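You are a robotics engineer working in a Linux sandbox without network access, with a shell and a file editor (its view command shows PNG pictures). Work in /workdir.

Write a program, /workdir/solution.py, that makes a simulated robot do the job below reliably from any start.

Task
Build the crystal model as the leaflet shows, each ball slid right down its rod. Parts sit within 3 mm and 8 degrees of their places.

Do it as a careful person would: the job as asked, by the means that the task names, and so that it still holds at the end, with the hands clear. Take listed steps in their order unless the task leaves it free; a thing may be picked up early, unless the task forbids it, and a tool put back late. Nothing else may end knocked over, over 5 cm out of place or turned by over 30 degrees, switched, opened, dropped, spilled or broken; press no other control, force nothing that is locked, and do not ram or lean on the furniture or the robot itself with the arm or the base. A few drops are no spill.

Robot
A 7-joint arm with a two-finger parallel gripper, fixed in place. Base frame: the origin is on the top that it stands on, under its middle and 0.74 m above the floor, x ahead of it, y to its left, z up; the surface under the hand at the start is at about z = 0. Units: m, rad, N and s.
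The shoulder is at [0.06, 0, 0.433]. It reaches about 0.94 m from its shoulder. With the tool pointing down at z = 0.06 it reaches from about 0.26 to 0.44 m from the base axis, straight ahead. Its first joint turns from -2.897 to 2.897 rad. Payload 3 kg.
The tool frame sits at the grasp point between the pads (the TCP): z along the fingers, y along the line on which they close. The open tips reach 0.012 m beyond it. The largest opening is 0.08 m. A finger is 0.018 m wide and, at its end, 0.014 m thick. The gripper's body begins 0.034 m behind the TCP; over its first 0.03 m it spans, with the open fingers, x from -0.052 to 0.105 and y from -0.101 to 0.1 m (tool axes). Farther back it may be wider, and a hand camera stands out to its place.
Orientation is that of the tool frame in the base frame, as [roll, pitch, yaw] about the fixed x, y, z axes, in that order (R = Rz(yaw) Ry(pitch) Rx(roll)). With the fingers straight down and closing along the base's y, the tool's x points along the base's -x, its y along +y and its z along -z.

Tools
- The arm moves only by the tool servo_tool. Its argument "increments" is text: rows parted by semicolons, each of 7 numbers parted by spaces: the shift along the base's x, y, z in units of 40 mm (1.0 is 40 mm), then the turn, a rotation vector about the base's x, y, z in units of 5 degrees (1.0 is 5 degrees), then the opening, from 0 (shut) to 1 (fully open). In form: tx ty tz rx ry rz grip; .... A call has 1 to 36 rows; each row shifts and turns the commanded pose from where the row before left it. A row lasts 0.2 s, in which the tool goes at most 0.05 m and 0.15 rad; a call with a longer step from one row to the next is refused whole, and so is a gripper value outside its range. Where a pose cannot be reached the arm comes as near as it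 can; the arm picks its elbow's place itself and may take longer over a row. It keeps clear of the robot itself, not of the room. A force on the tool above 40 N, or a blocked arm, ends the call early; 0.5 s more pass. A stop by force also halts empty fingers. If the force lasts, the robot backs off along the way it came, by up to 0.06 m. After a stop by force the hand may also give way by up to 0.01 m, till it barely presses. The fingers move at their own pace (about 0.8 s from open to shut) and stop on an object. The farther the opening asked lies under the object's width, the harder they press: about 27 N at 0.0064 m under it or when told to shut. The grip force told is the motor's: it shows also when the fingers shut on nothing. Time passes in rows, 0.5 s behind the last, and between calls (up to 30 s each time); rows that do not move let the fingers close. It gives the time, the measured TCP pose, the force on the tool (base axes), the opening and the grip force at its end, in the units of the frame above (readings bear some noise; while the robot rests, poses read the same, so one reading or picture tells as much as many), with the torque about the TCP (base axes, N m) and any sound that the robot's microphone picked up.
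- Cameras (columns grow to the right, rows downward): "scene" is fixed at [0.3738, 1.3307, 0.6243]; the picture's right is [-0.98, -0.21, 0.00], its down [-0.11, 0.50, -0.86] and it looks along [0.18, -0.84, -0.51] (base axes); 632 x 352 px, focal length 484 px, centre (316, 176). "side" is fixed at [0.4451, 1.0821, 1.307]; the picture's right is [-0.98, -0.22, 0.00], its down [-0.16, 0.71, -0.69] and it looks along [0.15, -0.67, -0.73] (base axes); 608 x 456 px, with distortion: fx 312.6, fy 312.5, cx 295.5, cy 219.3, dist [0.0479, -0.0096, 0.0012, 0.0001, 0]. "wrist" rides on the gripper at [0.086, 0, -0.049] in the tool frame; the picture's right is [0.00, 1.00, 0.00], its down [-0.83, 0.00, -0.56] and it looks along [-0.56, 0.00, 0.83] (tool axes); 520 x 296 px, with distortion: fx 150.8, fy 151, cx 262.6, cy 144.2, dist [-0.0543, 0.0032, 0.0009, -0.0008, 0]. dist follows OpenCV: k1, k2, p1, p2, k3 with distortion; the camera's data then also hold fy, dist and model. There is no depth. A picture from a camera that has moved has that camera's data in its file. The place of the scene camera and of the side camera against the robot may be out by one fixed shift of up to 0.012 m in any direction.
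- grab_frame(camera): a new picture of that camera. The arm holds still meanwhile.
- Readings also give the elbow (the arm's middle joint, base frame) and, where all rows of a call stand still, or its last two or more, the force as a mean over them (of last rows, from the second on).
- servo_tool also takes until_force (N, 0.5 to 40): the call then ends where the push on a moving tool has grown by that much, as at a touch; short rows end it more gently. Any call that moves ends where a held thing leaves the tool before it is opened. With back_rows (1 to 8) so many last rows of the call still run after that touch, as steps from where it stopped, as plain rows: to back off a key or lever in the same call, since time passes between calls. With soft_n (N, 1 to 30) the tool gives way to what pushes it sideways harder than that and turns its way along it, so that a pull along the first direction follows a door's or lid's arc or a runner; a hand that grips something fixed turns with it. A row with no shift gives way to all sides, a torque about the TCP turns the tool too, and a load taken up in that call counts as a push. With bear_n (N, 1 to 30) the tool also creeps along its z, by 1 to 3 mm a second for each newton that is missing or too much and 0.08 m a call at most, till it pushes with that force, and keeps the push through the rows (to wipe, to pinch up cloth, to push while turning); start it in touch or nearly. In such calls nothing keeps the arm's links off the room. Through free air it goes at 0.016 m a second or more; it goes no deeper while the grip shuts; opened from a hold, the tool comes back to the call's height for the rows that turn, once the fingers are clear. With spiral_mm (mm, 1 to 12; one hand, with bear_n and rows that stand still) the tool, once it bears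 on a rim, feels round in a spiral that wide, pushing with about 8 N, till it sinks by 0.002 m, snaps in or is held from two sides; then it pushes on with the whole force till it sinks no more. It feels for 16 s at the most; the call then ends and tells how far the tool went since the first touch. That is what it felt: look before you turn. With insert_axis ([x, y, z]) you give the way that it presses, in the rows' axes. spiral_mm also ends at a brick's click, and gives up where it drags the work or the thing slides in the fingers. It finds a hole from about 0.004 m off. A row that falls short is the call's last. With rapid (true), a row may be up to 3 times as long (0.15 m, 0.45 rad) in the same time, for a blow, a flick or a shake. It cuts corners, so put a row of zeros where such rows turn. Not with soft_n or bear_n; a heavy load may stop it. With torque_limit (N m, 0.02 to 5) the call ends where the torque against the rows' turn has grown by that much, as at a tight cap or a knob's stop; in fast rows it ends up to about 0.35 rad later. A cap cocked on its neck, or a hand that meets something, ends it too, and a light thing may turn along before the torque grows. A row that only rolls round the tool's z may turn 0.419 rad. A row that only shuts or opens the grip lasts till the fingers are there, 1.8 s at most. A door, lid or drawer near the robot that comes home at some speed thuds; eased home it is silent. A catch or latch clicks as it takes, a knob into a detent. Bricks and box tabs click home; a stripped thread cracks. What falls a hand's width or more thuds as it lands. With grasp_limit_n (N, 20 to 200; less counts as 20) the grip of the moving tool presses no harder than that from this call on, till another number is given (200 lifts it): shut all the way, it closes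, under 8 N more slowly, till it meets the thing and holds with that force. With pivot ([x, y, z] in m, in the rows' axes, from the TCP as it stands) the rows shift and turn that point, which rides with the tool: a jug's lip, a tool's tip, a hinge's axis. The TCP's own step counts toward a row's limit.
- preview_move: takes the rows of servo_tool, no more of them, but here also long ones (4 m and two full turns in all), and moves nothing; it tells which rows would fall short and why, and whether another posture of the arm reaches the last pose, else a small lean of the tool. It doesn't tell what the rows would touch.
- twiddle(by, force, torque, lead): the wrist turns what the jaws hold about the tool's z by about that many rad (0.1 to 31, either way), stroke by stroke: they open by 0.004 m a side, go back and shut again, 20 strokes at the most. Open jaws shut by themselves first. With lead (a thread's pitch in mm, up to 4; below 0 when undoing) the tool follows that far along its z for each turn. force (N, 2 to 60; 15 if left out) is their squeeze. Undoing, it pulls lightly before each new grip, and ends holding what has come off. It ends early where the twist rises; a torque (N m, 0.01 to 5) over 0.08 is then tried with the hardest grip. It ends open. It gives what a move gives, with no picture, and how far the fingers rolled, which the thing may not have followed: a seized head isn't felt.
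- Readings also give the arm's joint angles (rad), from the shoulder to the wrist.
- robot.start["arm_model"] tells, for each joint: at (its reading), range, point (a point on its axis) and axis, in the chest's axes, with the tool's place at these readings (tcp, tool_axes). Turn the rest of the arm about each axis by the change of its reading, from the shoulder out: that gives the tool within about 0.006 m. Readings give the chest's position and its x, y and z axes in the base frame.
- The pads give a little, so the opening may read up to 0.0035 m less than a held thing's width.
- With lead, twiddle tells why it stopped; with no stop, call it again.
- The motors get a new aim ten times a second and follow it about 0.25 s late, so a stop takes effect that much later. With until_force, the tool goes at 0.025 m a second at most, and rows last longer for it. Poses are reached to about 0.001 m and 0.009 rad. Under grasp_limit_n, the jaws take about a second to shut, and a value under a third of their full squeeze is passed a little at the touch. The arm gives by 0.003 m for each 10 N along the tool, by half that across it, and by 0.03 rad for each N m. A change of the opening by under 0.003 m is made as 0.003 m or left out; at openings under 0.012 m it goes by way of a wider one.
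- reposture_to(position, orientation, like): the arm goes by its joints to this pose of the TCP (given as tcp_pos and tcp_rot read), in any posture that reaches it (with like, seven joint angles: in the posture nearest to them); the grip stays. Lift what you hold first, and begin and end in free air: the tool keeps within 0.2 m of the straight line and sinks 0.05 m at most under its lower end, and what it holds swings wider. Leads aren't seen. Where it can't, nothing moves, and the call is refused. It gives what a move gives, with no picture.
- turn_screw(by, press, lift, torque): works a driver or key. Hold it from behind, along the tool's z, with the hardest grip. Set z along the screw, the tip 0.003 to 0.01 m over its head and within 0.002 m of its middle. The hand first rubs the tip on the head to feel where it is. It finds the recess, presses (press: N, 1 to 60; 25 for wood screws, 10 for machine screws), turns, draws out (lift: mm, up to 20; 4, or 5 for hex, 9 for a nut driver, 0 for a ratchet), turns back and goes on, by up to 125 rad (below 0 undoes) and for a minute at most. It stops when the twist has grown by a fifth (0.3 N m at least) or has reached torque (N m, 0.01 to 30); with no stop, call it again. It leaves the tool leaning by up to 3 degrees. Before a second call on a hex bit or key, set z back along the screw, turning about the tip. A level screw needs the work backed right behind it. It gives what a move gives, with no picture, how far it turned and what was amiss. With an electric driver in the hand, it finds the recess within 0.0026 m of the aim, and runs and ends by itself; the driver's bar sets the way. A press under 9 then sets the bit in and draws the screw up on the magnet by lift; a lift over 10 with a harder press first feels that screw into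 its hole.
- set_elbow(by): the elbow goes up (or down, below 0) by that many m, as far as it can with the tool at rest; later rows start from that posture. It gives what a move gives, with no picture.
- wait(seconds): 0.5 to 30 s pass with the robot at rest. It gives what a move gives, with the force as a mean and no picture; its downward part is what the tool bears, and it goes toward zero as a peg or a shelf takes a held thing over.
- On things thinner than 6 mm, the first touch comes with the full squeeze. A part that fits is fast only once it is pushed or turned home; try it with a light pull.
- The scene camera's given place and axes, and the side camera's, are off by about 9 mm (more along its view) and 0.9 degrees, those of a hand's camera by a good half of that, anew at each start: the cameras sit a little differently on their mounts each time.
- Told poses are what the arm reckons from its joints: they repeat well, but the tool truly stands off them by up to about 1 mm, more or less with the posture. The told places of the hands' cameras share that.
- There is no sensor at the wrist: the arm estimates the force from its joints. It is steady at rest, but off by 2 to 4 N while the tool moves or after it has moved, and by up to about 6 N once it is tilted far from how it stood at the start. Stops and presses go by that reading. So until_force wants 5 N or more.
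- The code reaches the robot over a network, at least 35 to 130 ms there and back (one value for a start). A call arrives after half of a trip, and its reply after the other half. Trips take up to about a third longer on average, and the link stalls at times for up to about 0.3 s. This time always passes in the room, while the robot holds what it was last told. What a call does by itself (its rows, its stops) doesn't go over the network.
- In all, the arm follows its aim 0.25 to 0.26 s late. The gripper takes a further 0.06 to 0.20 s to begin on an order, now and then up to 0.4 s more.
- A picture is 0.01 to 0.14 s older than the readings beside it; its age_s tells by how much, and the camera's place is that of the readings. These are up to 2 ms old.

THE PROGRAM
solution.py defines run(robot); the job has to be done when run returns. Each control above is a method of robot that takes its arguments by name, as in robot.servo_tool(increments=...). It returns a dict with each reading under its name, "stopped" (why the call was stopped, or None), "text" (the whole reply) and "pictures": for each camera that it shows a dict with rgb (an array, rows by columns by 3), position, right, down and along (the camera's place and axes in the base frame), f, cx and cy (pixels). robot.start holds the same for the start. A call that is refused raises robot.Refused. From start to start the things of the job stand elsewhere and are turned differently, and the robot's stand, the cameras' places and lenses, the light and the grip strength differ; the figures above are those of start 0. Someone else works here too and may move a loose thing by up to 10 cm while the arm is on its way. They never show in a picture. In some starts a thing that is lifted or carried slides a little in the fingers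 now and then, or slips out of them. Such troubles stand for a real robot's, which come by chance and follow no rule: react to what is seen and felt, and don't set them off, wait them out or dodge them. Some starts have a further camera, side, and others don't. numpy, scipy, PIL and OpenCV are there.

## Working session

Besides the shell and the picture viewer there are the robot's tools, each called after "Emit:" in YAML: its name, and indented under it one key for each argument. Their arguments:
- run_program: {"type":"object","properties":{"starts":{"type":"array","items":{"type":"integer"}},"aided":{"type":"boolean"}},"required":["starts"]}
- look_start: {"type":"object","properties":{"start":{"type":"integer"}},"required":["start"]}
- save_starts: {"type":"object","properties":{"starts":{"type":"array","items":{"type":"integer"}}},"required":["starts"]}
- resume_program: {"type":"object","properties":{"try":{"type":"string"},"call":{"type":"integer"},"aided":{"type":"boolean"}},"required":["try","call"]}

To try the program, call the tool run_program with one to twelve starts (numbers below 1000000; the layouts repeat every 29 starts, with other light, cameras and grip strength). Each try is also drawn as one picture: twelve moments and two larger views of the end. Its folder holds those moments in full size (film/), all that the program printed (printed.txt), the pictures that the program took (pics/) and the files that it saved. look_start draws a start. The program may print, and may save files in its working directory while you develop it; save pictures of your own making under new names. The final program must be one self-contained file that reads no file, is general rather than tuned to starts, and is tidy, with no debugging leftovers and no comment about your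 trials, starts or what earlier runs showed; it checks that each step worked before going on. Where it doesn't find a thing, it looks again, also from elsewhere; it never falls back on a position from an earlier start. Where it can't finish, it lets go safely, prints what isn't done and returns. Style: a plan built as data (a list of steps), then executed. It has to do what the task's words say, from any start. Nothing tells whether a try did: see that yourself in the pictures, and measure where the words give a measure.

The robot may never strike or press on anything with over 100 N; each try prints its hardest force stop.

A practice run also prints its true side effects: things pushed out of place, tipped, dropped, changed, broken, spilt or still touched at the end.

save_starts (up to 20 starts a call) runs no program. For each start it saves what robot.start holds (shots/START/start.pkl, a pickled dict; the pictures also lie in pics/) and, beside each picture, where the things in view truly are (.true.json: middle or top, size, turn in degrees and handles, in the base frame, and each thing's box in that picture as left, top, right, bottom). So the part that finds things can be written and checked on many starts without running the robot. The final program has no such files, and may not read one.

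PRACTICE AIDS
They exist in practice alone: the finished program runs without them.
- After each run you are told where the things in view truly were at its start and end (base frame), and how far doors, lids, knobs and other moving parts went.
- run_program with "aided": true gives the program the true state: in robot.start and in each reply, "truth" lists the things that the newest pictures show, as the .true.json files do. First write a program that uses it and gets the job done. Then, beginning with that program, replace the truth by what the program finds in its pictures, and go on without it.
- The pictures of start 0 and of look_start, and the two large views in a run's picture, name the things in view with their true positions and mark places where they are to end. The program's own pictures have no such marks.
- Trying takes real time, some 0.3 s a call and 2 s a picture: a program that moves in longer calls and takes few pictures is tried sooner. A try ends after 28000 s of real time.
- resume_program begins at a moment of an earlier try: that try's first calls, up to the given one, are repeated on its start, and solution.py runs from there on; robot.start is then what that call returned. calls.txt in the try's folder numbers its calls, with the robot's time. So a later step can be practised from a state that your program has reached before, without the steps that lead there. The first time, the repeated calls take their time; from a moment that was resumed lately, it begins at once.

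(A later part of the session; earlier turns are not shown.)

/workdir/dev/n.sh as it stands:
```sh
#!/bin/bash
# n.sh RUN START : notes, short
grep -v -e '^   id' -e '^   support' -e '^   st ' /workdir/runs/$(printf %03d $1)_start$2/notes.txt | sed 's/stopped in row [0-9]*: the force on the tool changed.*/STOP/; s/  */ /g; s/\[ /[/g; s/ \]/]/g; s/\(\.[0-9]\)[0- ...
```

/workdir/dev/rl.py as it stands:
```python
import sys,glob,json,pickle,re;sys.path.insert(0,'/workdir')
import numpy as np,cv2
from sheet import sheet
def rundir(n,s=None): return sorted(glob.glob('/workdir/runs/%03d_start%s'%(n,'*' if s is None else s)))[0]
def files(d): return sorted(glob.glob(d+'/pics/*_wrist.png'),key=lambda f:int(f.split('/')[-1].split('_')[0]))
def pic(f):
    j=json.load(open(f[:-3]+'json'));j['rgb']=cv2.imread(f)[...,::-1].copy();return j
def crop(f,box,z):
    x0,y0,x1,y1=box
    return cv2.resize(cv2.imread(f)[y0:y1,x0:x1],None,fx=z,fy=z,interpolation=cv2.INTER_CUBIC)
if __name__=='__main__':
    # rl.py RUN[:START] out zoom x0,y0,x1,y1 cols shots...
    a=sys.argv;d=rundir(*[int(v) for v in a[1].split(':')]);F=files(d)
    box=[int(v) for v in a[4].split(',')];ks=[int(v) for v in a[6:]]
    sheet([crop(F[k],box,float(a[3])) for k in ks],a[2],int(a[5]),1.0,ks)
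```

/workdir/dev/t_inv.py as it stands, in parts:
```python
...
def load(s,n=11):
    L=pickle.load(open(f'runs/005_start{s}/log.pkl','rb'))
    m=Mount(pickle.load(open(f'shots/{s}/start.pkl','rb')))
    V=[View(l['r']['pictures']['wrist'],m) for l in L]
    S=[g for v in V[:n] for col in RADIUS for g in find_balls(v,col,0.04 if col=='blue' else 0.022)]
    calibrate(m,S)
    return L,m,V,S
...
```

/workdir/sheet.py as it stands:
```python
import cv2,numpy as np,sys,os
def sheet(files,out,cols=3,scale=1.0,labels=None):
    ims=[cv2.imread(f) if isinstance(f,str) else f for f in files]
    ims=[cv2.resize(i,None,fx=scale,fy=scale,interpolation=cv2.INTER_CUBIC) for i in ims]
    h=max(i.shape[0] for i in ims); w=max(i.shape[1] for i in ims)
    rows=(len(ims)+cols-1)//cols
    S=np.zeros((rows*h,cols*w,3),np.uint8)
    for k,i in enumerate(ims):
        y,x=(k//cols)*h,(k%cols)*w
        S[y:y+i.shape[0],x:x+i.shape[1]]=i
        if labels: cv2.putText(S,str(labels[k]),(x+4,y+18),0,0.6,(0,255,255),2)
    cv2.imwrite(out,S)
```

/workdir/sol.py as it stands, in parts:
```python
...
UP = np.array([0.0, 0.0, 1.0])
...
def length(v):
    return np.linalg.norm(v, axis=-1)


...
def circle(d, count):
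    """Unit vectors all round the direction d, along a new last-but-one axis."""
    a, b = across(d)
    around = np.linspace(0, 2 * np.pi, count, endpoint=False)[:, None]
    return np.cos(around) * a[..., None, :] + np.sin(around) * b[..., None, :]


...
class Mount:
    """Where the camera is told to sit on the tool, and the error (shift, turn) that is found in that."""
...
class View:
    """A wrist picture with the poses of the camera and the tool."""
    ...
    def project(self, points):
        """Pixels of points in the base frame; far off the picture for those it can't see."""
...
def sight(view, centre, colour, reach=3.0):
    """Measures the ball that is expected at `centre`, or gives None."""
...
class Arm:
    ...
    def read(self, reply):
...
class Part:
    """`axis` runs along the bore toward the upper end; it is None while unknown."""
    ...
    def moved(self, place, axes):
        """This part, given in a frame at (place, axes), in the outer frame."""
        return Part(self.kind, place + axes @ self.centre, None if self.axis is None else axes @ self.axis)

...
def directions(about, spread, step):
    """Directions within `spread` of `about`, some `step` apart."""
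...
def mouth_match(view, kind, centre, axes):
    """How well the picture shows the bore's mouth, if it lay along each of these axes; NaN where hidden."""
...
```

View /tmp/a.png

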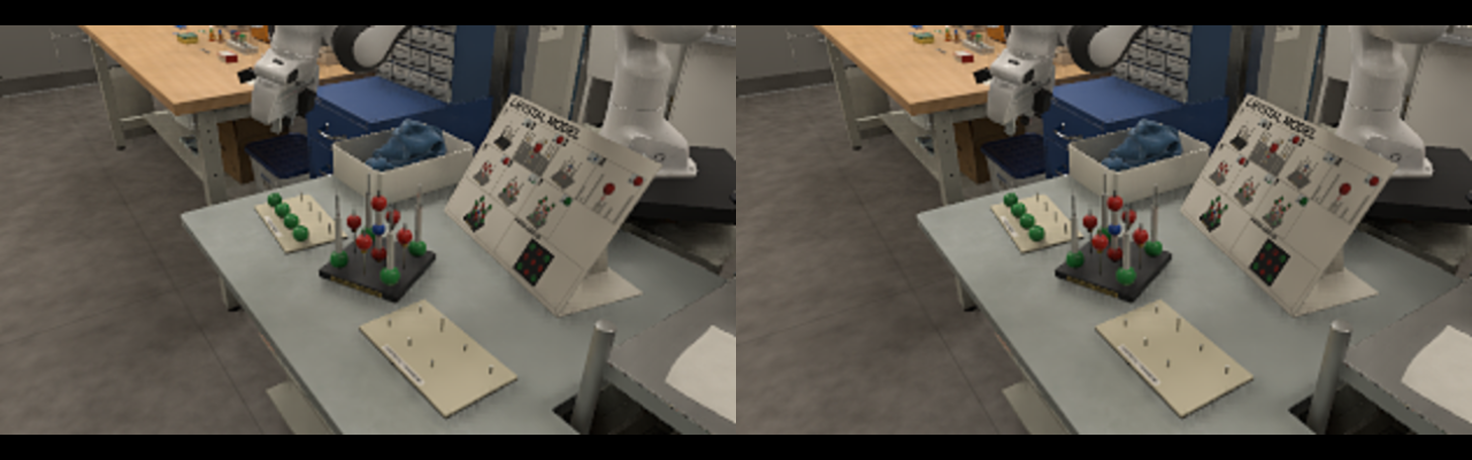

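```bash
cd /workdir && dev/n.sh 10 1 | grep -v -e mouth -e '^ base' | awk '/^pick/{n++} n==5' | cut -c1-130 | head -48; python - <<'EOF'
import re,glob
for d in sorted(glob.glob('/workdir/runs/010_*')):
    try: L=open(d+'/notes.txt').read().split('\npick ')[1:]
    except: continue
    print(d[-8:],[l[0]+str(l.count('RETRY')) for l in L])
EOF
```

```text
pick red ball [0.682 0.2 0.0] r 0.676 room 0.870 tilt 5.000 t 384.400
 low [-0.3 -0.5 -0.6] [-0.8 -0.7 -1.1] [1.0, 1.0] # 107
 true err [-2.3 1. -0.] tilt 0
 at [-0.1 0.1 0.7] 
 got 0.028 [-1.6 -2.5 0.7] 
 rod 4 0.899
 held [1.7 1.3 4.6] moved [1.7 1.2 -0.1] lean [-0. -0.] true err [-0.7 1.6 -0.1] tilt 0 # 108
 held [1.7 1.3 4.7] moved [0.0 0.0 0.0] lean [-0. -0.] true err [0.1 0.9 -0.3] tilt 0 # 109
 over [0.347 -0.1 3.3]
 in [0.147 0.0 -12.6] [0.1 -3.2 0.5] 
 held [1.8 1.4 4.6] moved [0.0 0.0 -0.0] lean [0. -0.] true err [-0.4 1.4 -0.3] tilt 1 # 110
 seat 0 (array([-0.3, -0.2, 0.782]), 0.5, 0.859375) true err [0.1 1.5 -1.2] tilt 0 # 111
0_start0 ['r0', 't0', 'r5', 'r0', 'r0', 'r0', 'r0', 'l0', 'l0', 'l0', 'l0', 'p0', 'p0', 'p0', 'p0', 'p0', 'p0']
0_start1 ['r4', 't0', 'r4', 'r19', 'r0', 'r0', 'r0', 'l0', 'l0', 'l0', 'l0', 'p0', 'p2', 'p0', 'p10']
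_start13 ['r3', 't0']
_start23 ['r0', 'r0', 'r0', 'r8', 't0', 'r5', 'r3', 'r0', 'r0', 'r0', 'l0', 'l0', 'l0', 'l0', 'p0', 'p5', 'p0', 'p5']
_start24 ['r6', 't0']
0_start3 ['r4', 't0', 'r4', 'r4', 'r0', 'r0', 'r0', 'r24', 'r0']
0_start5 ['r5']
```

```bash
cd /workdir && dev/n.sh 10 1 | grep -v -e '^ base' -e RETRY | awk '/^pick/{n++} n==4' | cut -c1-130 | sed 's/moved \[[^]]*\]//' | head -42; echo; dev/n.sh 10 0 | grep -v -e '^ base' -e RETRY| awk '/^pick/{n++} n==3' | sed 's/moved \[[^]]*\]//' | grep -v mouth | cut -c1-130 | head -32
```

```text
pick red ball [0.7 0.1 0.0] r 0.733 room 0.877 tilt 5.000 t 165.500
 low [-1.3 -0.6 -0.5] [-1.6 -0.7 -0.9] [1.0, 1.0] # 45
 mouth 0.743 [2. 0.]
 true err [-1.8 0.8 -0.1] tilt 0
 at [0.104 0.01 0.3] 
 got 0.029 [-0.8 -1.2 -0.3] 
 rod 2 0.883
 mouth 0.459 [0.6 -0.1]
 held [2.0 1.4 3.9]  lean [0.4 -0.2] true err [-1.9 1.7 0.5] tilt 0 # 46
 mouth 0.482 [0.7 0.4]
 held [2.1 1.3 3.9]  lean [-0. 0.2] true err [-1.2 0.6 -0.1] tilt 0 # 47
 over [-0.1 0.0 2.4]
 in [-0.1 -0.9 -1.0] [-0.1 -3.1 0.6] STOP
 mouth 0.502 [-2.3 -0.3]
 held [2.1 1.3 3.9]  lean [-0.1 0.2] true err [-1.2 1.4 -0.3] tilt 4 # 48
 mouth 0.455 [-2.1 0.2]
 held [2.1 1.3 3.9]  lean [-0. 0.2] true err [-1.1 1.5 -0.] tilt 4 # 49
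 over [-0.1 0.9 2.9]
 in [0.4 -0.4 -0.0] [-3.4 -1.8 2.2] STOP
 mouth 0.449 [-2.4 -0.4]
 held [2.0 1.4 3.9]  lean [-0.1 0.1] true err [-1.8 1. -0.4] tilt 4 # 50
 mouth 0.434 [-2.1 -0.1]
 held [2.0 1.3 3.9]  lean [-0.1 0.2] true err [-1.6 1.5 -0.1] tilt 4 # 51
 over [-0.3 1.0 2.0]
 in [-0.2 0.0 -0.2] [-0.4 -1.8 2.1] STOP
 mouth 0.454 [-2.5 -0.5]
 held [2.0 1.3 3.8]  lean [-0.1 0.2] true err [-1.3 0.6 -0.5] tilt 4 # 52
 mouth 0.427 [-2.4 -0.4]
 held [2.0 1.4 3.8]  lean [-0. 0.2] true err [-0.9 1.2 -0.2] tilt 4 # 53
 over [-0.0 0.9 2.7]
 in [0.8 0.6 1.1] [-1.3 -2.1 1.4] STOP
 mouth 0.429 [-4.1 -0.1]
 held [2.0 1.4 3.8]  lean [-4.2 0.] true err [-1.9 1.7 0.1] tilt 6 # 54
 mouth 0.363 [-0.2 -0.4]
 held [2.0 1.4 3.8]  lean [0.3 -0.1] true err [-1.8 1.4 -0.] tilt 2 # 55
 over [-0.4 0.7 2.7]
 in [-0.7 0.2 -0.8] [-0.9 -1.3 0.8] STOP
 mouth 0.454 [-3.2 -2.4]
 held [2.2 1.4 3.7]  lean [-2.8 -2.6] true err [-1.3 1. 0.] tilt 10 # 56
 mouth 0.368 [-1.4 -0.1]
 held [2.2 1.4 3.6]  lean [-2.8 -2.6] true err [-1. 1.3 0.] tilt 10 # 57
 over [-0.4 0.2 3.0]

pick red ball [0.424 0.6 0.0] r 0.767 room 1.065 tilt 15.000 t 99.000
 low [-0.1 -1.3 0.603] [-0.8 -1.4 -0.272] [1.0, 1.0] # 23
 true err [1.3 -0.2 0.3] tilt 0
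 at [0.5 0.2 0.0] 
 got 0.028 [0.7 0.3 -2.3] 
 rod 0 2.052
 held [-0.4 -0.0 2.9]  lean [9.6 9.3] true err [1.8 -1.6 0.6] tilt 0 # 24
 held [-0.8 -0.0 3.1]  lean [0.1 0.1] true err [1.1 -1.1 0.5] tilt 13 # 25
 over [0.1 -0.0 3.1]
 in [0.2 0.2 1.0] [2.6 -1.3 -0.7] STOP
 held [-0.8 -0.0 3.1]  lean [5.3 -1.3] true err [1.4 -1.7 0.2] tilt 12 # 26
 held [-0.7 -0.0 3.0]  lean [0.1 0.1] true err [1.8 -1.1 0.4] tilt 15 # 27
 over [-0.1 -0.1 3.2]
 in [0.1 0.2 1.2] [2.8 0. -1.5] STOP
 held [-0.5 -0.076 2.9]  lean [4.4 -3.2] true err [1.1 -1.6 0.5] tilt 13 # 28
 held [-0.4 -0.1 2.9]  lean [-0.1 -0.2] true err [1. -1.6 0.9] tilt 15 # 29
 over [-0.7 -0.8 2.8]
 in [-0.4 -0.5 1.8] [2.8 -0.3 -1.7] STOP
 held [-0.339 -0.1 2.7]  lean [-0.1 -0.2] true err [1.4 -1.6 0.7] tilt 13 # 30
 held [-0.4 -0.1 2.8]  lean [-0.1 -0.2] true err [0.7 -0.8 0.1] tilt 13 # 31
 over [0.0 0.0 2.7]
 in [0.2 0.2 1.1] [2.9 0. -0.3] STOP
 held [-0.2 -0.0 2.6]  lean [3.7 -2.7] true err [1.2 -0.7 1.] tilt 11 # 32
 held [-0.1 -0.1 2.6]  lean [0.1 -0.1] true err [1.2 -1. 1.] tilt 13 # 33
 over [0.2 -0.0 2.9]
 in [-0.0 -0.0 1.7] [2.7 -2. 1.7] STOP
 held [-0.1 -0.1 2.6]  lean [0.1 -0.1] true err [1.5 -1.2 0.2] tilt 11 # 34
 held [-0.166 -0.1 2.652]  lean [0.1 -0.1] true err [1.4 -1.2 0.7] tilt 11 # 35
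 over [-0.5 -0.0 3.2]
 in [-0.9 0.8 -12.0] [1.6 0.6 0.5] 
 held [-0.2 -0.1 2.6]  lean [5.2 -3.8] true err [1.4 -1.2 0.7] tilt 8 # 36
 seat 0 (array([-0.512 , 0.4, -1.435]), 0.5, 1.0) true err [1.6 -1.8 0.8] tilt 0 # 37
```

```bash
cd /workdir && python - <<'EOF'
import sys,glob;sys.path.insert(0,'dev')
from rl import *
ims=[];lab=[]
for s,ks in ((0,(23,24,25)),(1,(47,49,13)),(13,(13,)),(5,(13,)),(24,(13,)),(3,(13,))):
    F=files(rundir(10,s))
    for k in ks: ims.append(crop(F[k],(225,165,300,265),4));lab.append(f'{s}:{k}')
sheet(ims,'/tmp/a.png',5,1,lab)
EOF
for s in 0 13 5 24 3; do dev/n.sh 10 $s | grep -m3 -A1 'mouth' | cut -c1-120 | sed 's/moved \[[^]]*\]//'| tail -4; done
```

```text
 held [-0.5 -0.0 4.4]  lean [-0. -0.] true err [1.9 -0.9 0.1] tilt 0 # 12
--
 mouth 0.404 [1.3 0.7]
 held [-0.483 -0.0 4.4]  lean [-0. -0.] true err [1.8 -2. 0.8] tilt 0 # 13
 held [0.6 -0.2 4.6]  lean [12. 5.2] true err [1.1 0.3 1.1] tilt 2 # 12
--
 mouth 0.456 [0.8 -0.3]
 held [0.4 -0.2 4.7]  lean [0.1 0.2] true err [1.1 -0. -0.1] tilt 15 # 13
 held [0.0 -0.4 3.5]  lean [-0.1 -0.1] true err [-0.2 -1. 0.3] tilt 1 # 12
--
 mouth 0.523 [1. -0.5]
 held [0.036 -0.4 3.5]  lean [-0.1 -0.1] true err [0.6 -0.5 -0.1] tilt 1 # 13
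 held [1.3 0.6 3.4]  lean [-0. 0.1] true err [-0.5 0.1 -0.2] tilt 0 # 12
--
 mouth 0.500 [-2.3 -0.8]
 held [1.2 0.721 3.6]  lean [-0. 0.] true err [-0.2 0.3 0.7] tilt 2 # 13
 held [0.6 1.2 3.94]  lean [-0. -0.1] true err [0.2 0.6 0.3] tilt 0 # 12
--
 mouth 0.419 [1.8 0.2]
 held [0.7 1.2 3.8]  lean [-0. -0.1] true err [-0. 1.2 0.5] tilt 0 # 13
```

View /tmp/a.png

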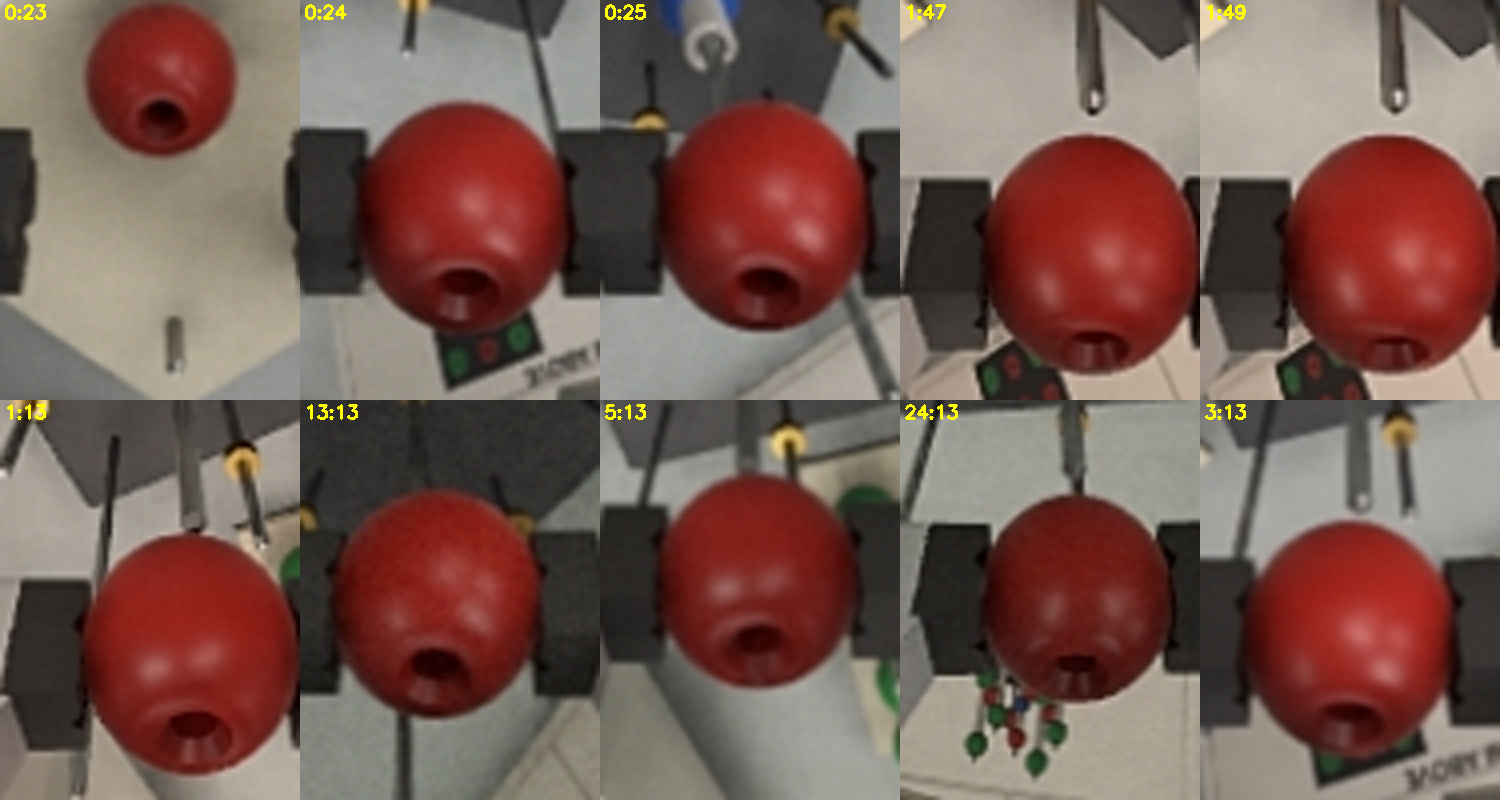

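```bash
cd /workdir && cat >> dev/rl.py <<'EOF'
def records(d):
    out={}
    try: f=open(d+'/looks.pkl','rb')
    except FileNotFoundError: return out
    while True:
        try: r=pickle.load(f);out[r[0]]=r
        except EOFError: return out
class Run:
    """views, truth and held part by shot number"""
    def __init__(s,n,start):
        import sol,os
        s.d=rundir(n,start);s.F=files(s.d);s.R=records(s.d);s.start=start
        p=f'/workdir/shots/{start}/start.pkl'
        s.mount=sol.Mount(pickle.load(open(p if os.path.exists(p) else s.d+'/start.pkl','rb')))
        if s.R: s.mount.error=s.R[max(s.R)][2]
        s.K={k.name:k for k in (sol.RED,sol.BLUE,sol.GREEN,sol.LONG_GREEN)}
    def view(s,k):
        import sol;return sol.View(pic(s.F[k]),s.mount)
    def held(s,k):
        import sol;h=s.R[k][3];return h and sol.Part(s.K[h[0]],h[1],h[2])
    def truth(s,k,name,near):
        T=[t for t in s.R[k][1] if t['name']==name]
        return min(T,key=lambda t:np.linalg.norm(t['centre']-near)) if T else None
EOF
sed -i 's/^if __name__==.__main__.:$/def main():/' dev/rl.py && echo "if __name__=='__main__': main()" >> dev/rl.py
cat > dev/t_mouth.py <<'EOF'
import sys;sys.path.insert(0,'dev')
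from rl import *
import sol;from sol import *
sol.note=lambda *a:None
def data():
  for s in (0,13,24,23,1,3,5):
    r=Run(10,s)
    for k in r.R:
        h=r.held(k)
        if h and not h.kind.stemmed:
            v=r.view(k);p=h.moved(v.tool_place,v.tool_axes);t=r.truth(k,p.kind.name,p.centre);g=sight(v,p.centre,p.kind.colour)
            if t and g and length(t['centre']-g.centre)<0.006: yield s,k,v,Part(p.kind,g.centre,p.axis),min(t['tilt'],180-t['tilt'])
if __name__=='__main__':
    ims=[];lab=[];E=[]
    for s,k,v,p,tilt in data():
        axes=directions(UP,0.8,0.025);m=np.nan_to_num(mouth_match(v,p.kind,p.centre,axes));a=axes[np.argmax(m)]
        e=np.degrees(np.arccos(a[2]))-tilt;E.append(e)
        if abs(e)>5 and len(ims)<14 and k%3==0:
            u=v.project(p.centre).astype(int);im=cv2.resize(cv2.cvtColor(np.clip((v.chroma+5)*60,0,255).astype(np.uint8),cv2.COLOR_GRAY2BGR),None,fx=3,fy=3)
            for q in v.project(p.centre+p.kind.above*a+0.0045*circle(a,12)): cv2.circle(im,tuple(((q+.5)*3).astype(int)),1,(0,0,255),-1)
            ims.append(im[u[1]*3-100:u[1]*3+110,u[0]*3-100:u[0]*3+100]);lab.append(f'{s}:{k} {m.max():.2f} {m[:8].max():.2f}')
    print(len(E),np.mean(np.abs(E)>5));sheet(ims,'/tmp/a.png',7,1,lab)
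EOF
python dev/t_mouth.py
```

```text
407 0.1547911547911548
```

View /tmp/a.png

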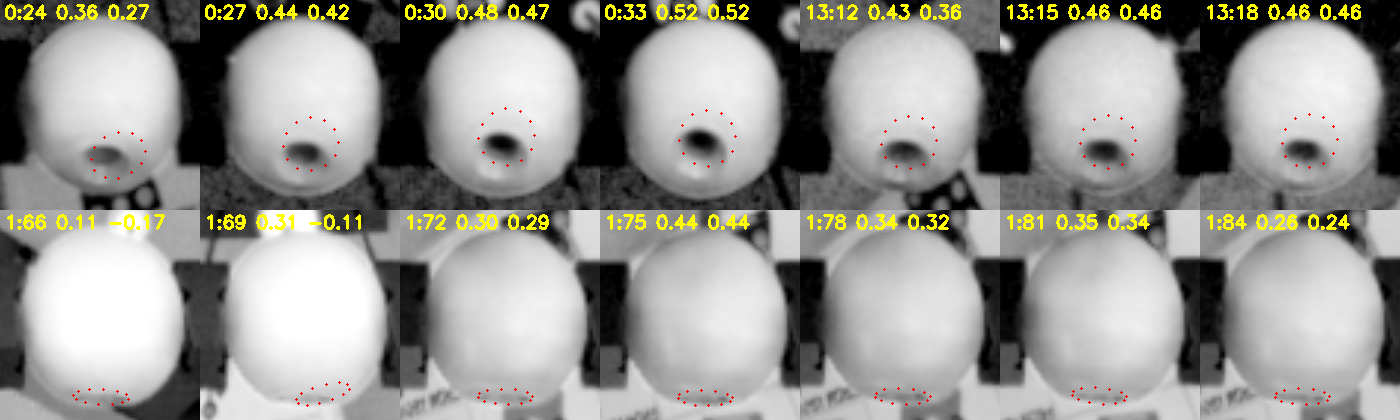

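```bash
cd /workdir && ls && wc -l src/*.py && cat build.sh && cat src/a_head.py src/a_idbg.py src/b_view.py
```

```text
build.sh
dev
layouts.py
pics
runs
sheet.py
shots
sol.py
solution.py
src
start0
  115 src/a_head.py
    9 src/a_idbg.py
  227 src/b_view.py
   67 src/c_kin.py
   53 src/d_arm.py
  219 src/e_parts.py
  118 src/f_base.py
  127 src/g_scene.py
  180 src/h_plan.py
  307 src/i_job.py
 1422 total
#!/bin/bash
# ./build.sh [extra.py | final]
cd /workdir; cat src/*.py > sol.py
if [ "$1" = final ]; then grep -v '# DBG$' sol.py > solution.py; else cp sol.py solution.py; if [ -n "$1" ]; then cat $1 >> solution.py; fi; fi
"""Builds the crystal model of the leaflet, with the wrist camera as the only eye."""
from dataclasses import dataclass
from functools import cached_property

import cv2
import numpy as np
from scipy import ndimage
from scipy.optimize import least_squares
from scipy.spatial.transform import Rotation


# ---------------------------------------------------------------- the kit and the plan (m)

@dataclass(frozen=True)
class Kind:
    """A bored ball. Its ends lie `below` and `above` the ball's centre, and the pads take it at `hold`."""
    name: str
    colour: str
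    below: float
    above: float
    hold: float

    @property
    def radius(self):
        return RADIUS[self.colour]

    @property
    def stemmed(self):
        return self.above > self.radius

    @property
    def width(self):
        return 2 * (STEM_RADIUS if self.stemmed else self.radius)


@dataclass(frozen=True)
class Step:
    """A part goes on one of these rods, where its ball ends at this height."""
    kind: Kind
    rods: tuple
    height: float
    where: str


RADIUS = {"red": 0.015, "green": 0.018, "blue": 0.013}
STEM_RADIUS, ROD_RADIUS, COUNTERSINK = 0.0063, 0.0023, 0.0045
RED = Kind("red ball", "red", 0.0135, 0.0135, 0.0)
BLUE = Kind("two-stemmed blue ball", "blue", 0.0415, 0.0415, 0.029)
LONG_GREEN = Kind("long-stemmed green ball", "green", 0.0165, 0.0935, 0.080)
GREEN = Kind("plain green ball", "green", 0.0165, 0.0165, 0.0)

PLATE_HALF, PLATE_FOOT, PLATE_TOP, PITCH = 0.085, 0.005, 0.020, 0.055
TIPS = np.array([[0, 0, 0.176]]
                + [[x * PITCH, y * PITCH, 0.120] for x, y in ((1, 0), (0, 1), (-1, 0), (0, -1))]
                + [[x * PITCH, y * PITCH, 0.176] for x, y in ((1, 1), (-1, 1), (-1, -1), (1, -1))])
COLLARS = np.array([0.026] + 4 * [0.081] + 4 * [0.022])
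CENTRE, FACES, CORNERS = (0,), (1, 2, 3, 4), (5, 6, 7, 8)
TRAY_HALF, TRAY_TOP, PEG_TOP = np.array([0.115, 0.07]), 0.008, 0.021
PEGS = np.array([[x, y, 0] for x in (-0.087, -0.029, 0.029, 0.087) for y in (-0.025, 0.041)])

PLAN = ([Step(RED, CENTRE, 0.038, "the foot of the centre rod"),
         Step(BLUE, CENTRE, 0.093, "the centre rod"),
         Step(RED, CENTRE, 0.148, "the top of the centre rod")]
        + 4 * [Step(RED, FACES, 0.093, "a short rod")]
        + 4 * [Step(LONG_GREEN, CORNERS, 0.038, "the foot of a corner rod")]
        + 4 * [Step(GREEN, CORNERS, 0.148, "the top of a corner rod")])


# ---------------------------------------------------------------- vectors

UP = np.array([0.0, 0.0, 1.0])
LEVEL = np.array([1.0, 1.0, 0.0])


def length(v):
    return np.linalg.norm(v, axis=-1)


def unit(v):
    return v / np.maximum(length(v), 1e-12)[..., None]


def dot(a, b):
    return (a * b).sum(-1)


def angle_between(a, b):
    return np.arccos(np.clip(dot(a, b), -1, 1))


def across(d):
    """Two unit vectors square to d and to each other."""
    a = unit(np.cross(d, np.where(np.abs(d[..., :1]) < 0.8, [1.0, 0.0, 0.0], [0.0, 1.0, 0.0])))
    return a, np.cross(d, a)


def circle(d, count):
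    """Unit vectors all round the direction d, along a new last-but-one axis."""
    a, b = across(d)
    around = np.linspace(0, 2 * np.pi, count, endpoint=False)[:, None]
    return np.cos(around) * a[..., None, :] + np.sin(around) * b[..., None, :]


def heading(angle):
    angle = np.asarray(angle, float)
    return np.stack([np.cos(angle), np.sin(angle), np.zeros_like(angle)], -1)


def turn(vector):
    return Rotation.from_rotvec(vector).as_matrix()


def turn_onto(a, b):
    """The shortest turn that takes the direction a to b."""
    return turn(unit(np.cross(a, b)) * angle_between(a, b))
def note(*a):  # DBG
    with np.printoptions(precision=4, suppress=True, linewidth=200, legacy="1.25"):  # DBG
        text = " ".join("%.3f" % v if isinstance(v, (float, np.floating)) else str(v) for v in a)  # DBG
    with open("notes.txt", "a") as f:  # DBG
        f.write(text + "\n")  # DBG
def record(*a):  # DBG
    import pickle  # DBG
    with open("looks.pkl", "ab") as f:  # DBG
        pickle.dump(a, f)  # DBG


# ---------------------------------------------------------------- pictures

def told_axes(picture):
    return Rotation.from_matrix(np.column_stack([picture["right"], picture["down"], picture["along"]])).as_matrix()


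def tool_pose(reply):
    return np.array(reply["tcp_pos"], float), Rotation.from_euler("xyz", reply["tcp_rot"]).as_matrix()


class Mount:
    """Where the camera is told to sit on the tool, and the error (shift, turn) that is found in that."""

    def __init__(self, reply):
        picture, (place, axes) = reply["pictures"]["wrist"], tool_pose(reply)
        self.place, self.axes = (picture["position"] - place) @ axes, axes.T @ told_axes(picture)
        self.error = np.zeros(6)


class View:
    """A wrist picture with the poses of the camera and the tool."""

    def __init__(self, picture, mount):
        raw = np.asarray(picture["rgb"], np.float32)
        self.rgb = cv2.GaussianBlur(raw, (0, 0), 0.5)
        self.light = cv2.GaussianBlur((raw / 255) ** 2.2, (0, 0), 0.5)
        self.mount = mount
        self.told_place, self.told_axes = np.asarray(picture["position"], float), told_axes(picture)
        self.tool_axes = self.told_axes @ mount.axes.T
        self.tool_place = self.told_place - self.tool_axes @ mount.place
        self.f = float(picture["f"])
        self.lens = np.array([[self.f, 0, picture["cx"]], [0, picture.get("fy", self.f), picture["cy"]], [0, 0, 1]])
        self.dist = np.asarray(picture.get("dist", np.zeros(5)), float)

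    @cached_property
    def shade(self):
        return np.log(self.light.sum(-1) + 0.003)

    @cached_property
    def chroma(self):
        """Log strength of the colour, which highlights don't change."""
        return np.log(np.ptp(self.light, axis=-1) + 0.002)

    @property
    def place(self):
        return self.told_place + self.told_axes @ self.mount.error[:3]

    @property
    def axes(self):
        return self.told_axes @ turn(self.mount.error[3:])

    def project(self, points):
        """Pixels of points in the base frame; far off the picture for those it can't see."""
        c = (points - self.place) @ self.axes
        depth = np.maximum(c[..., 2], 1e-6)
        x, y = c[..., 0] / depth, c[..., 1] / depth
        r2 = np.minimum(x * x + y * y, 7.0)
        k1, k2, p1, p2, k3 = self.dist
        gain = 1 + r2 * (k1 + r2 * (k2 + r2 * k3))
        u = x * gain + 2 * p1 * x * y + p2 * (r2 + 2 * x * x)
        v = y * gain + 2 * p2 * x * y + p1 * (r2 + 2 * y * y)
        uv = np.stack([u, v], -1) * np.diag(self.lens)[:2] + self.lens[:2, 2] - 0.5
        return np.where((r2 < 7.0)[..., None], uv, -99.0)

    def rays(self, uv):
        flat = cv2.undistortPointsIter(np.asarray(uv, float).reshape(-1, 1, 2) + 0.5, self.lens, self.dist,
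                                       None, None, (cv2.TERM_CRITERIA_COUNT, 20, 0)).reshape(-1, 2)
        return unit(np.column_stack([flat, np.ones(len(flat))])) @ self.axes.T

    def frames(self, points):
        uv = self.project(points)
        return ((uv >= 1) & (uv <= np.array(self.rgb.shape[1::-1]) - 2)).all(-1)

    def shows(self, points, blobs=()):
        """Which points lie in the picture, behind neither the hand nor a blob (x, y, z, radius)."""
        eye = (self.place - self.tool_place) @ self.tool_axes
        ray = (points - self.place) @ self.tool_axes
        share = (eye[0] + 0.011) / np.maximum(-ray[..., 0], 1e-9)
        y, z = eye[1] + share * ray[..., 1], eye[2] + share * ray[..., 2]
        seen = self.frames(points) & ~((share < 1) & (z < 0.016) & ((np.abs(y) < 0.075) | (z < -0.025)))
        if len(blobs):
            ray, to = unit(points - self.place), blobs[:, :3] - self.place
            along = ray @ to.T
            near = dot(to, to) - along ** 2 < (blobs[:, 3] + 2 * along / self.f) ** 2
            seen &= ~(near & (along > 0) & (along < length(points - self.place)[..., None])).any(-1)
        return seen

    def sample(self, image, points):
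        uv = self.project(points)
        where = [uv[..., 1].ravel(), uv[..., 0].ravel()]
        planes = image[None] if image.ndim == 2 else image.transpose(2, 0, 1)
        values = np.stack([ndimage.map_coordinates(plane, where, order=1, mode="nearest") for plane in planes], -1)
        return values.reshape(uv.shape[:-1] + image.shape[2:])


def is_colour(rgb, colour):
    r, g, b = rgb[..., 0], rgb[..., 1], rgb[..., 2]
    if colour == "red":
        return (r > 1.8 * g + 6) & (r > 1.8 * b + 6)
    if colour == "green":
        return (g > 1.35 * r + 5) & (g > 1.2 * b + 4)
    return (b > 1.7 * r + 6) & (b > 1.5 * g + 4)


def peak(curves, where, span=7):
    """The middle of each curve's highest hump, among the places `where`."""
    near = np.abs(np.arange(curves.shape[-1]) - curves.argmax(-1)[..., None]) <= span
    weight = np.maximum(curves - 0.4 * curves.max(-1, keepdims=True), 0) * near + 1e-12
    return dot(weight, where) / weight.sum(-1)


# ---------------------------------------------------------------- balls in one picture

@dataclass
class Sighting:
    """The outline of a ball in one view: a cone with its axis in the camera's frame."""
    view: View
    colour: str
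    axis: np.ndarray
    angle: float
    support: float

    @property
    def ray(self):
        return self.view.axes @ self.axis

    @property
    def distance(self):
        return RADIUS[self.colour] / np.sin(self.angle)

    @property
    def centre(self):
        return self.view.place + self.ray * self.distance

    def at_height(self, z):
        return self.view.place + self.ray * (z - self.view.place[2]) / self.ray[2]

    def miss(self, point):
        return length(np.cross(point - self.view.place, self.ray))


def rim_points(view, ray, angle, colour, reach):
    """Rays on the ball's rim, searched within `reach` pixels of the given cone."""
    outward = circle(ray, 64)
    steps = np.arange(-reach - 2.5, reach + 2.51, 0.25)
    angles = angle + steps / view.f
    points = view.place + np.cos(angles)[:, None] * ray + np.sin(angles)[:, None] * outward[:, None]
    profiles = view.sample(view.rgb, points)
    slopes = length(np.diff(view.sample(view.light, points), axis=1))
    coloured = is_colour(profiles, colour)
    found = []
    for k in np.flatnonzero(view.frames(points).all(1)):
        ends = np.flatnonzero(coloured[k, :-1] & ~coloured[k, 1:])
        ends = ends[(ends >= 7) & (ends < len(steps) - 10)]
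        if not len(ends):
            continue
        end = ends[np.argmin(np.abs(steps[ends]))]
        inner, outer = profiles[k, end - 7:end - 3].mean(0), profiles[k, end + 7:end + 11].mean(0)
        if length(outer - inner) > 25 and is_colour(inner, colour) and not is_colour(outer, colour):
            edge = angle + peak(slopes[k, end - 5:end + 10], steps[end - 5:end + 10] + 0.125) / view.f
            found.append(np.cos(edge) * ray + np.sin(edge) * outward[k])
    return np.array(found)


def fit_cone(rays, angle, pixel):
    """The cone of about that angle on which most of the rays lie."""
    picks = np.random.default_rng(0).integers(len(rays), size=(200, 3))
    picks = rays[picks[(np.diff(np.sort(picks), axis=1) > 1).all(1)]]
    axes = np.cross(picks[:, 1] - picks[:, 0], picks[:, 2] - picks[:, 0])
    axes = unit(axes * np.sign(dot(axes, picks[:, 0]))[:, None])
    angles = angle_between(axes, picks[:, 0])
    misses = (angle_between(axes[:, None], rays) - angles[:, None]) / pixel
    score = np.exp(-(misses / 0.4) ** 2).sum(1) * (np.abs(angles / angle - 1) < 0.25)
    if not len(score) or score.max() < 8:
        return None
    miss = misses[np.argmax(score)]
    for _ in range(4):
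        weight = np.exp(-(miss / 0.6) ** 2)
        plane = np.linalg.lstsq(rays * weight[:, None], weight, rcond=None)[0]
        axis, angle = unit(plane), np.arccos(min(1 - 1e-9, 1 / length(plane)))
        miss = (angle_between(rays, axis) - angle) / pixel
    return axis, angle, (np.abs(miss) < 0.55).sum() / 64


def sight(view, centre, colour, reach=3.0):
    """Measures the ball that is expected at `centre`, or gives None."""
    distance = length(centre - view.place)
    if distance < 2 * RADIUS[colour] or not view.frames(centre):
        return None
    ray, angle = unit(centre - view.place), np.arcsin(RADIUS[colour] / distance)
    for span in (reach, 1.5):
        rim = rim_points(view, ray, angle, colour, span)
        cone = fit_cone(rim, angle, 1 / view.f) if len(rim) >= 16 else None
        if cone is None:
            return None
        ray, angle, support = cone
    return Sighting(view, colour, ray @ view.axes, angle, support) if support > 0.33 else None


def find_balls(view, colour, height=0.025):
    """All balls of a colour that lie at about this height."""
    radius, mask = RADIUS[colour], is_colour(view.rgb, colour).astype(np.float32)
    rows, columns = np.nonzero(cv2.morphologyEx(mask, cv2.MORPH_CLOSE, np.ones((5, 5))))
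    keep = (rows + columns) % 2 == 0
    if not keep.any():
        return []
    rays = view.rays(np.column_stack([columns[keep], rows[keep]]))
    rays = rays[rays[:, 2] < -0.3]
    distances = (height - view.place[2]) / rays[:, 2]
    centres = view.place + rays * distances[:, None]
    ring = radius * circle(rays, 16)
    cover = [view.sample(mask, centres[:, None] + size * ring).mean(1) for size in (0.5, 0.8, 1.35)]
    score = (0.3 * cover[0] + 0.7 * cover[1] - 0.8 * cover[2]) * in_reach(centres)
    found = []
    for _ in range(24):
        if not len(score) or score.max() < 0.4:
            break
        best = np.argmax(score)
        angle = radius / distances[best]
        score[rays @ rays[best] > np.cos(0.9 * angle)] = 0
        seen = sight(view, centres[best], colour, reach=max(2.5, 0.3 * view.f * angle))
        if seen and abs(seen.angle - angle) < 0.7 / view.f + 0.14 * seen.angle:
            if all(angle_between(seen.ray, other.ray) > 0.6 * seen.angle for other in found):
                found.append(seen)
    return found
```

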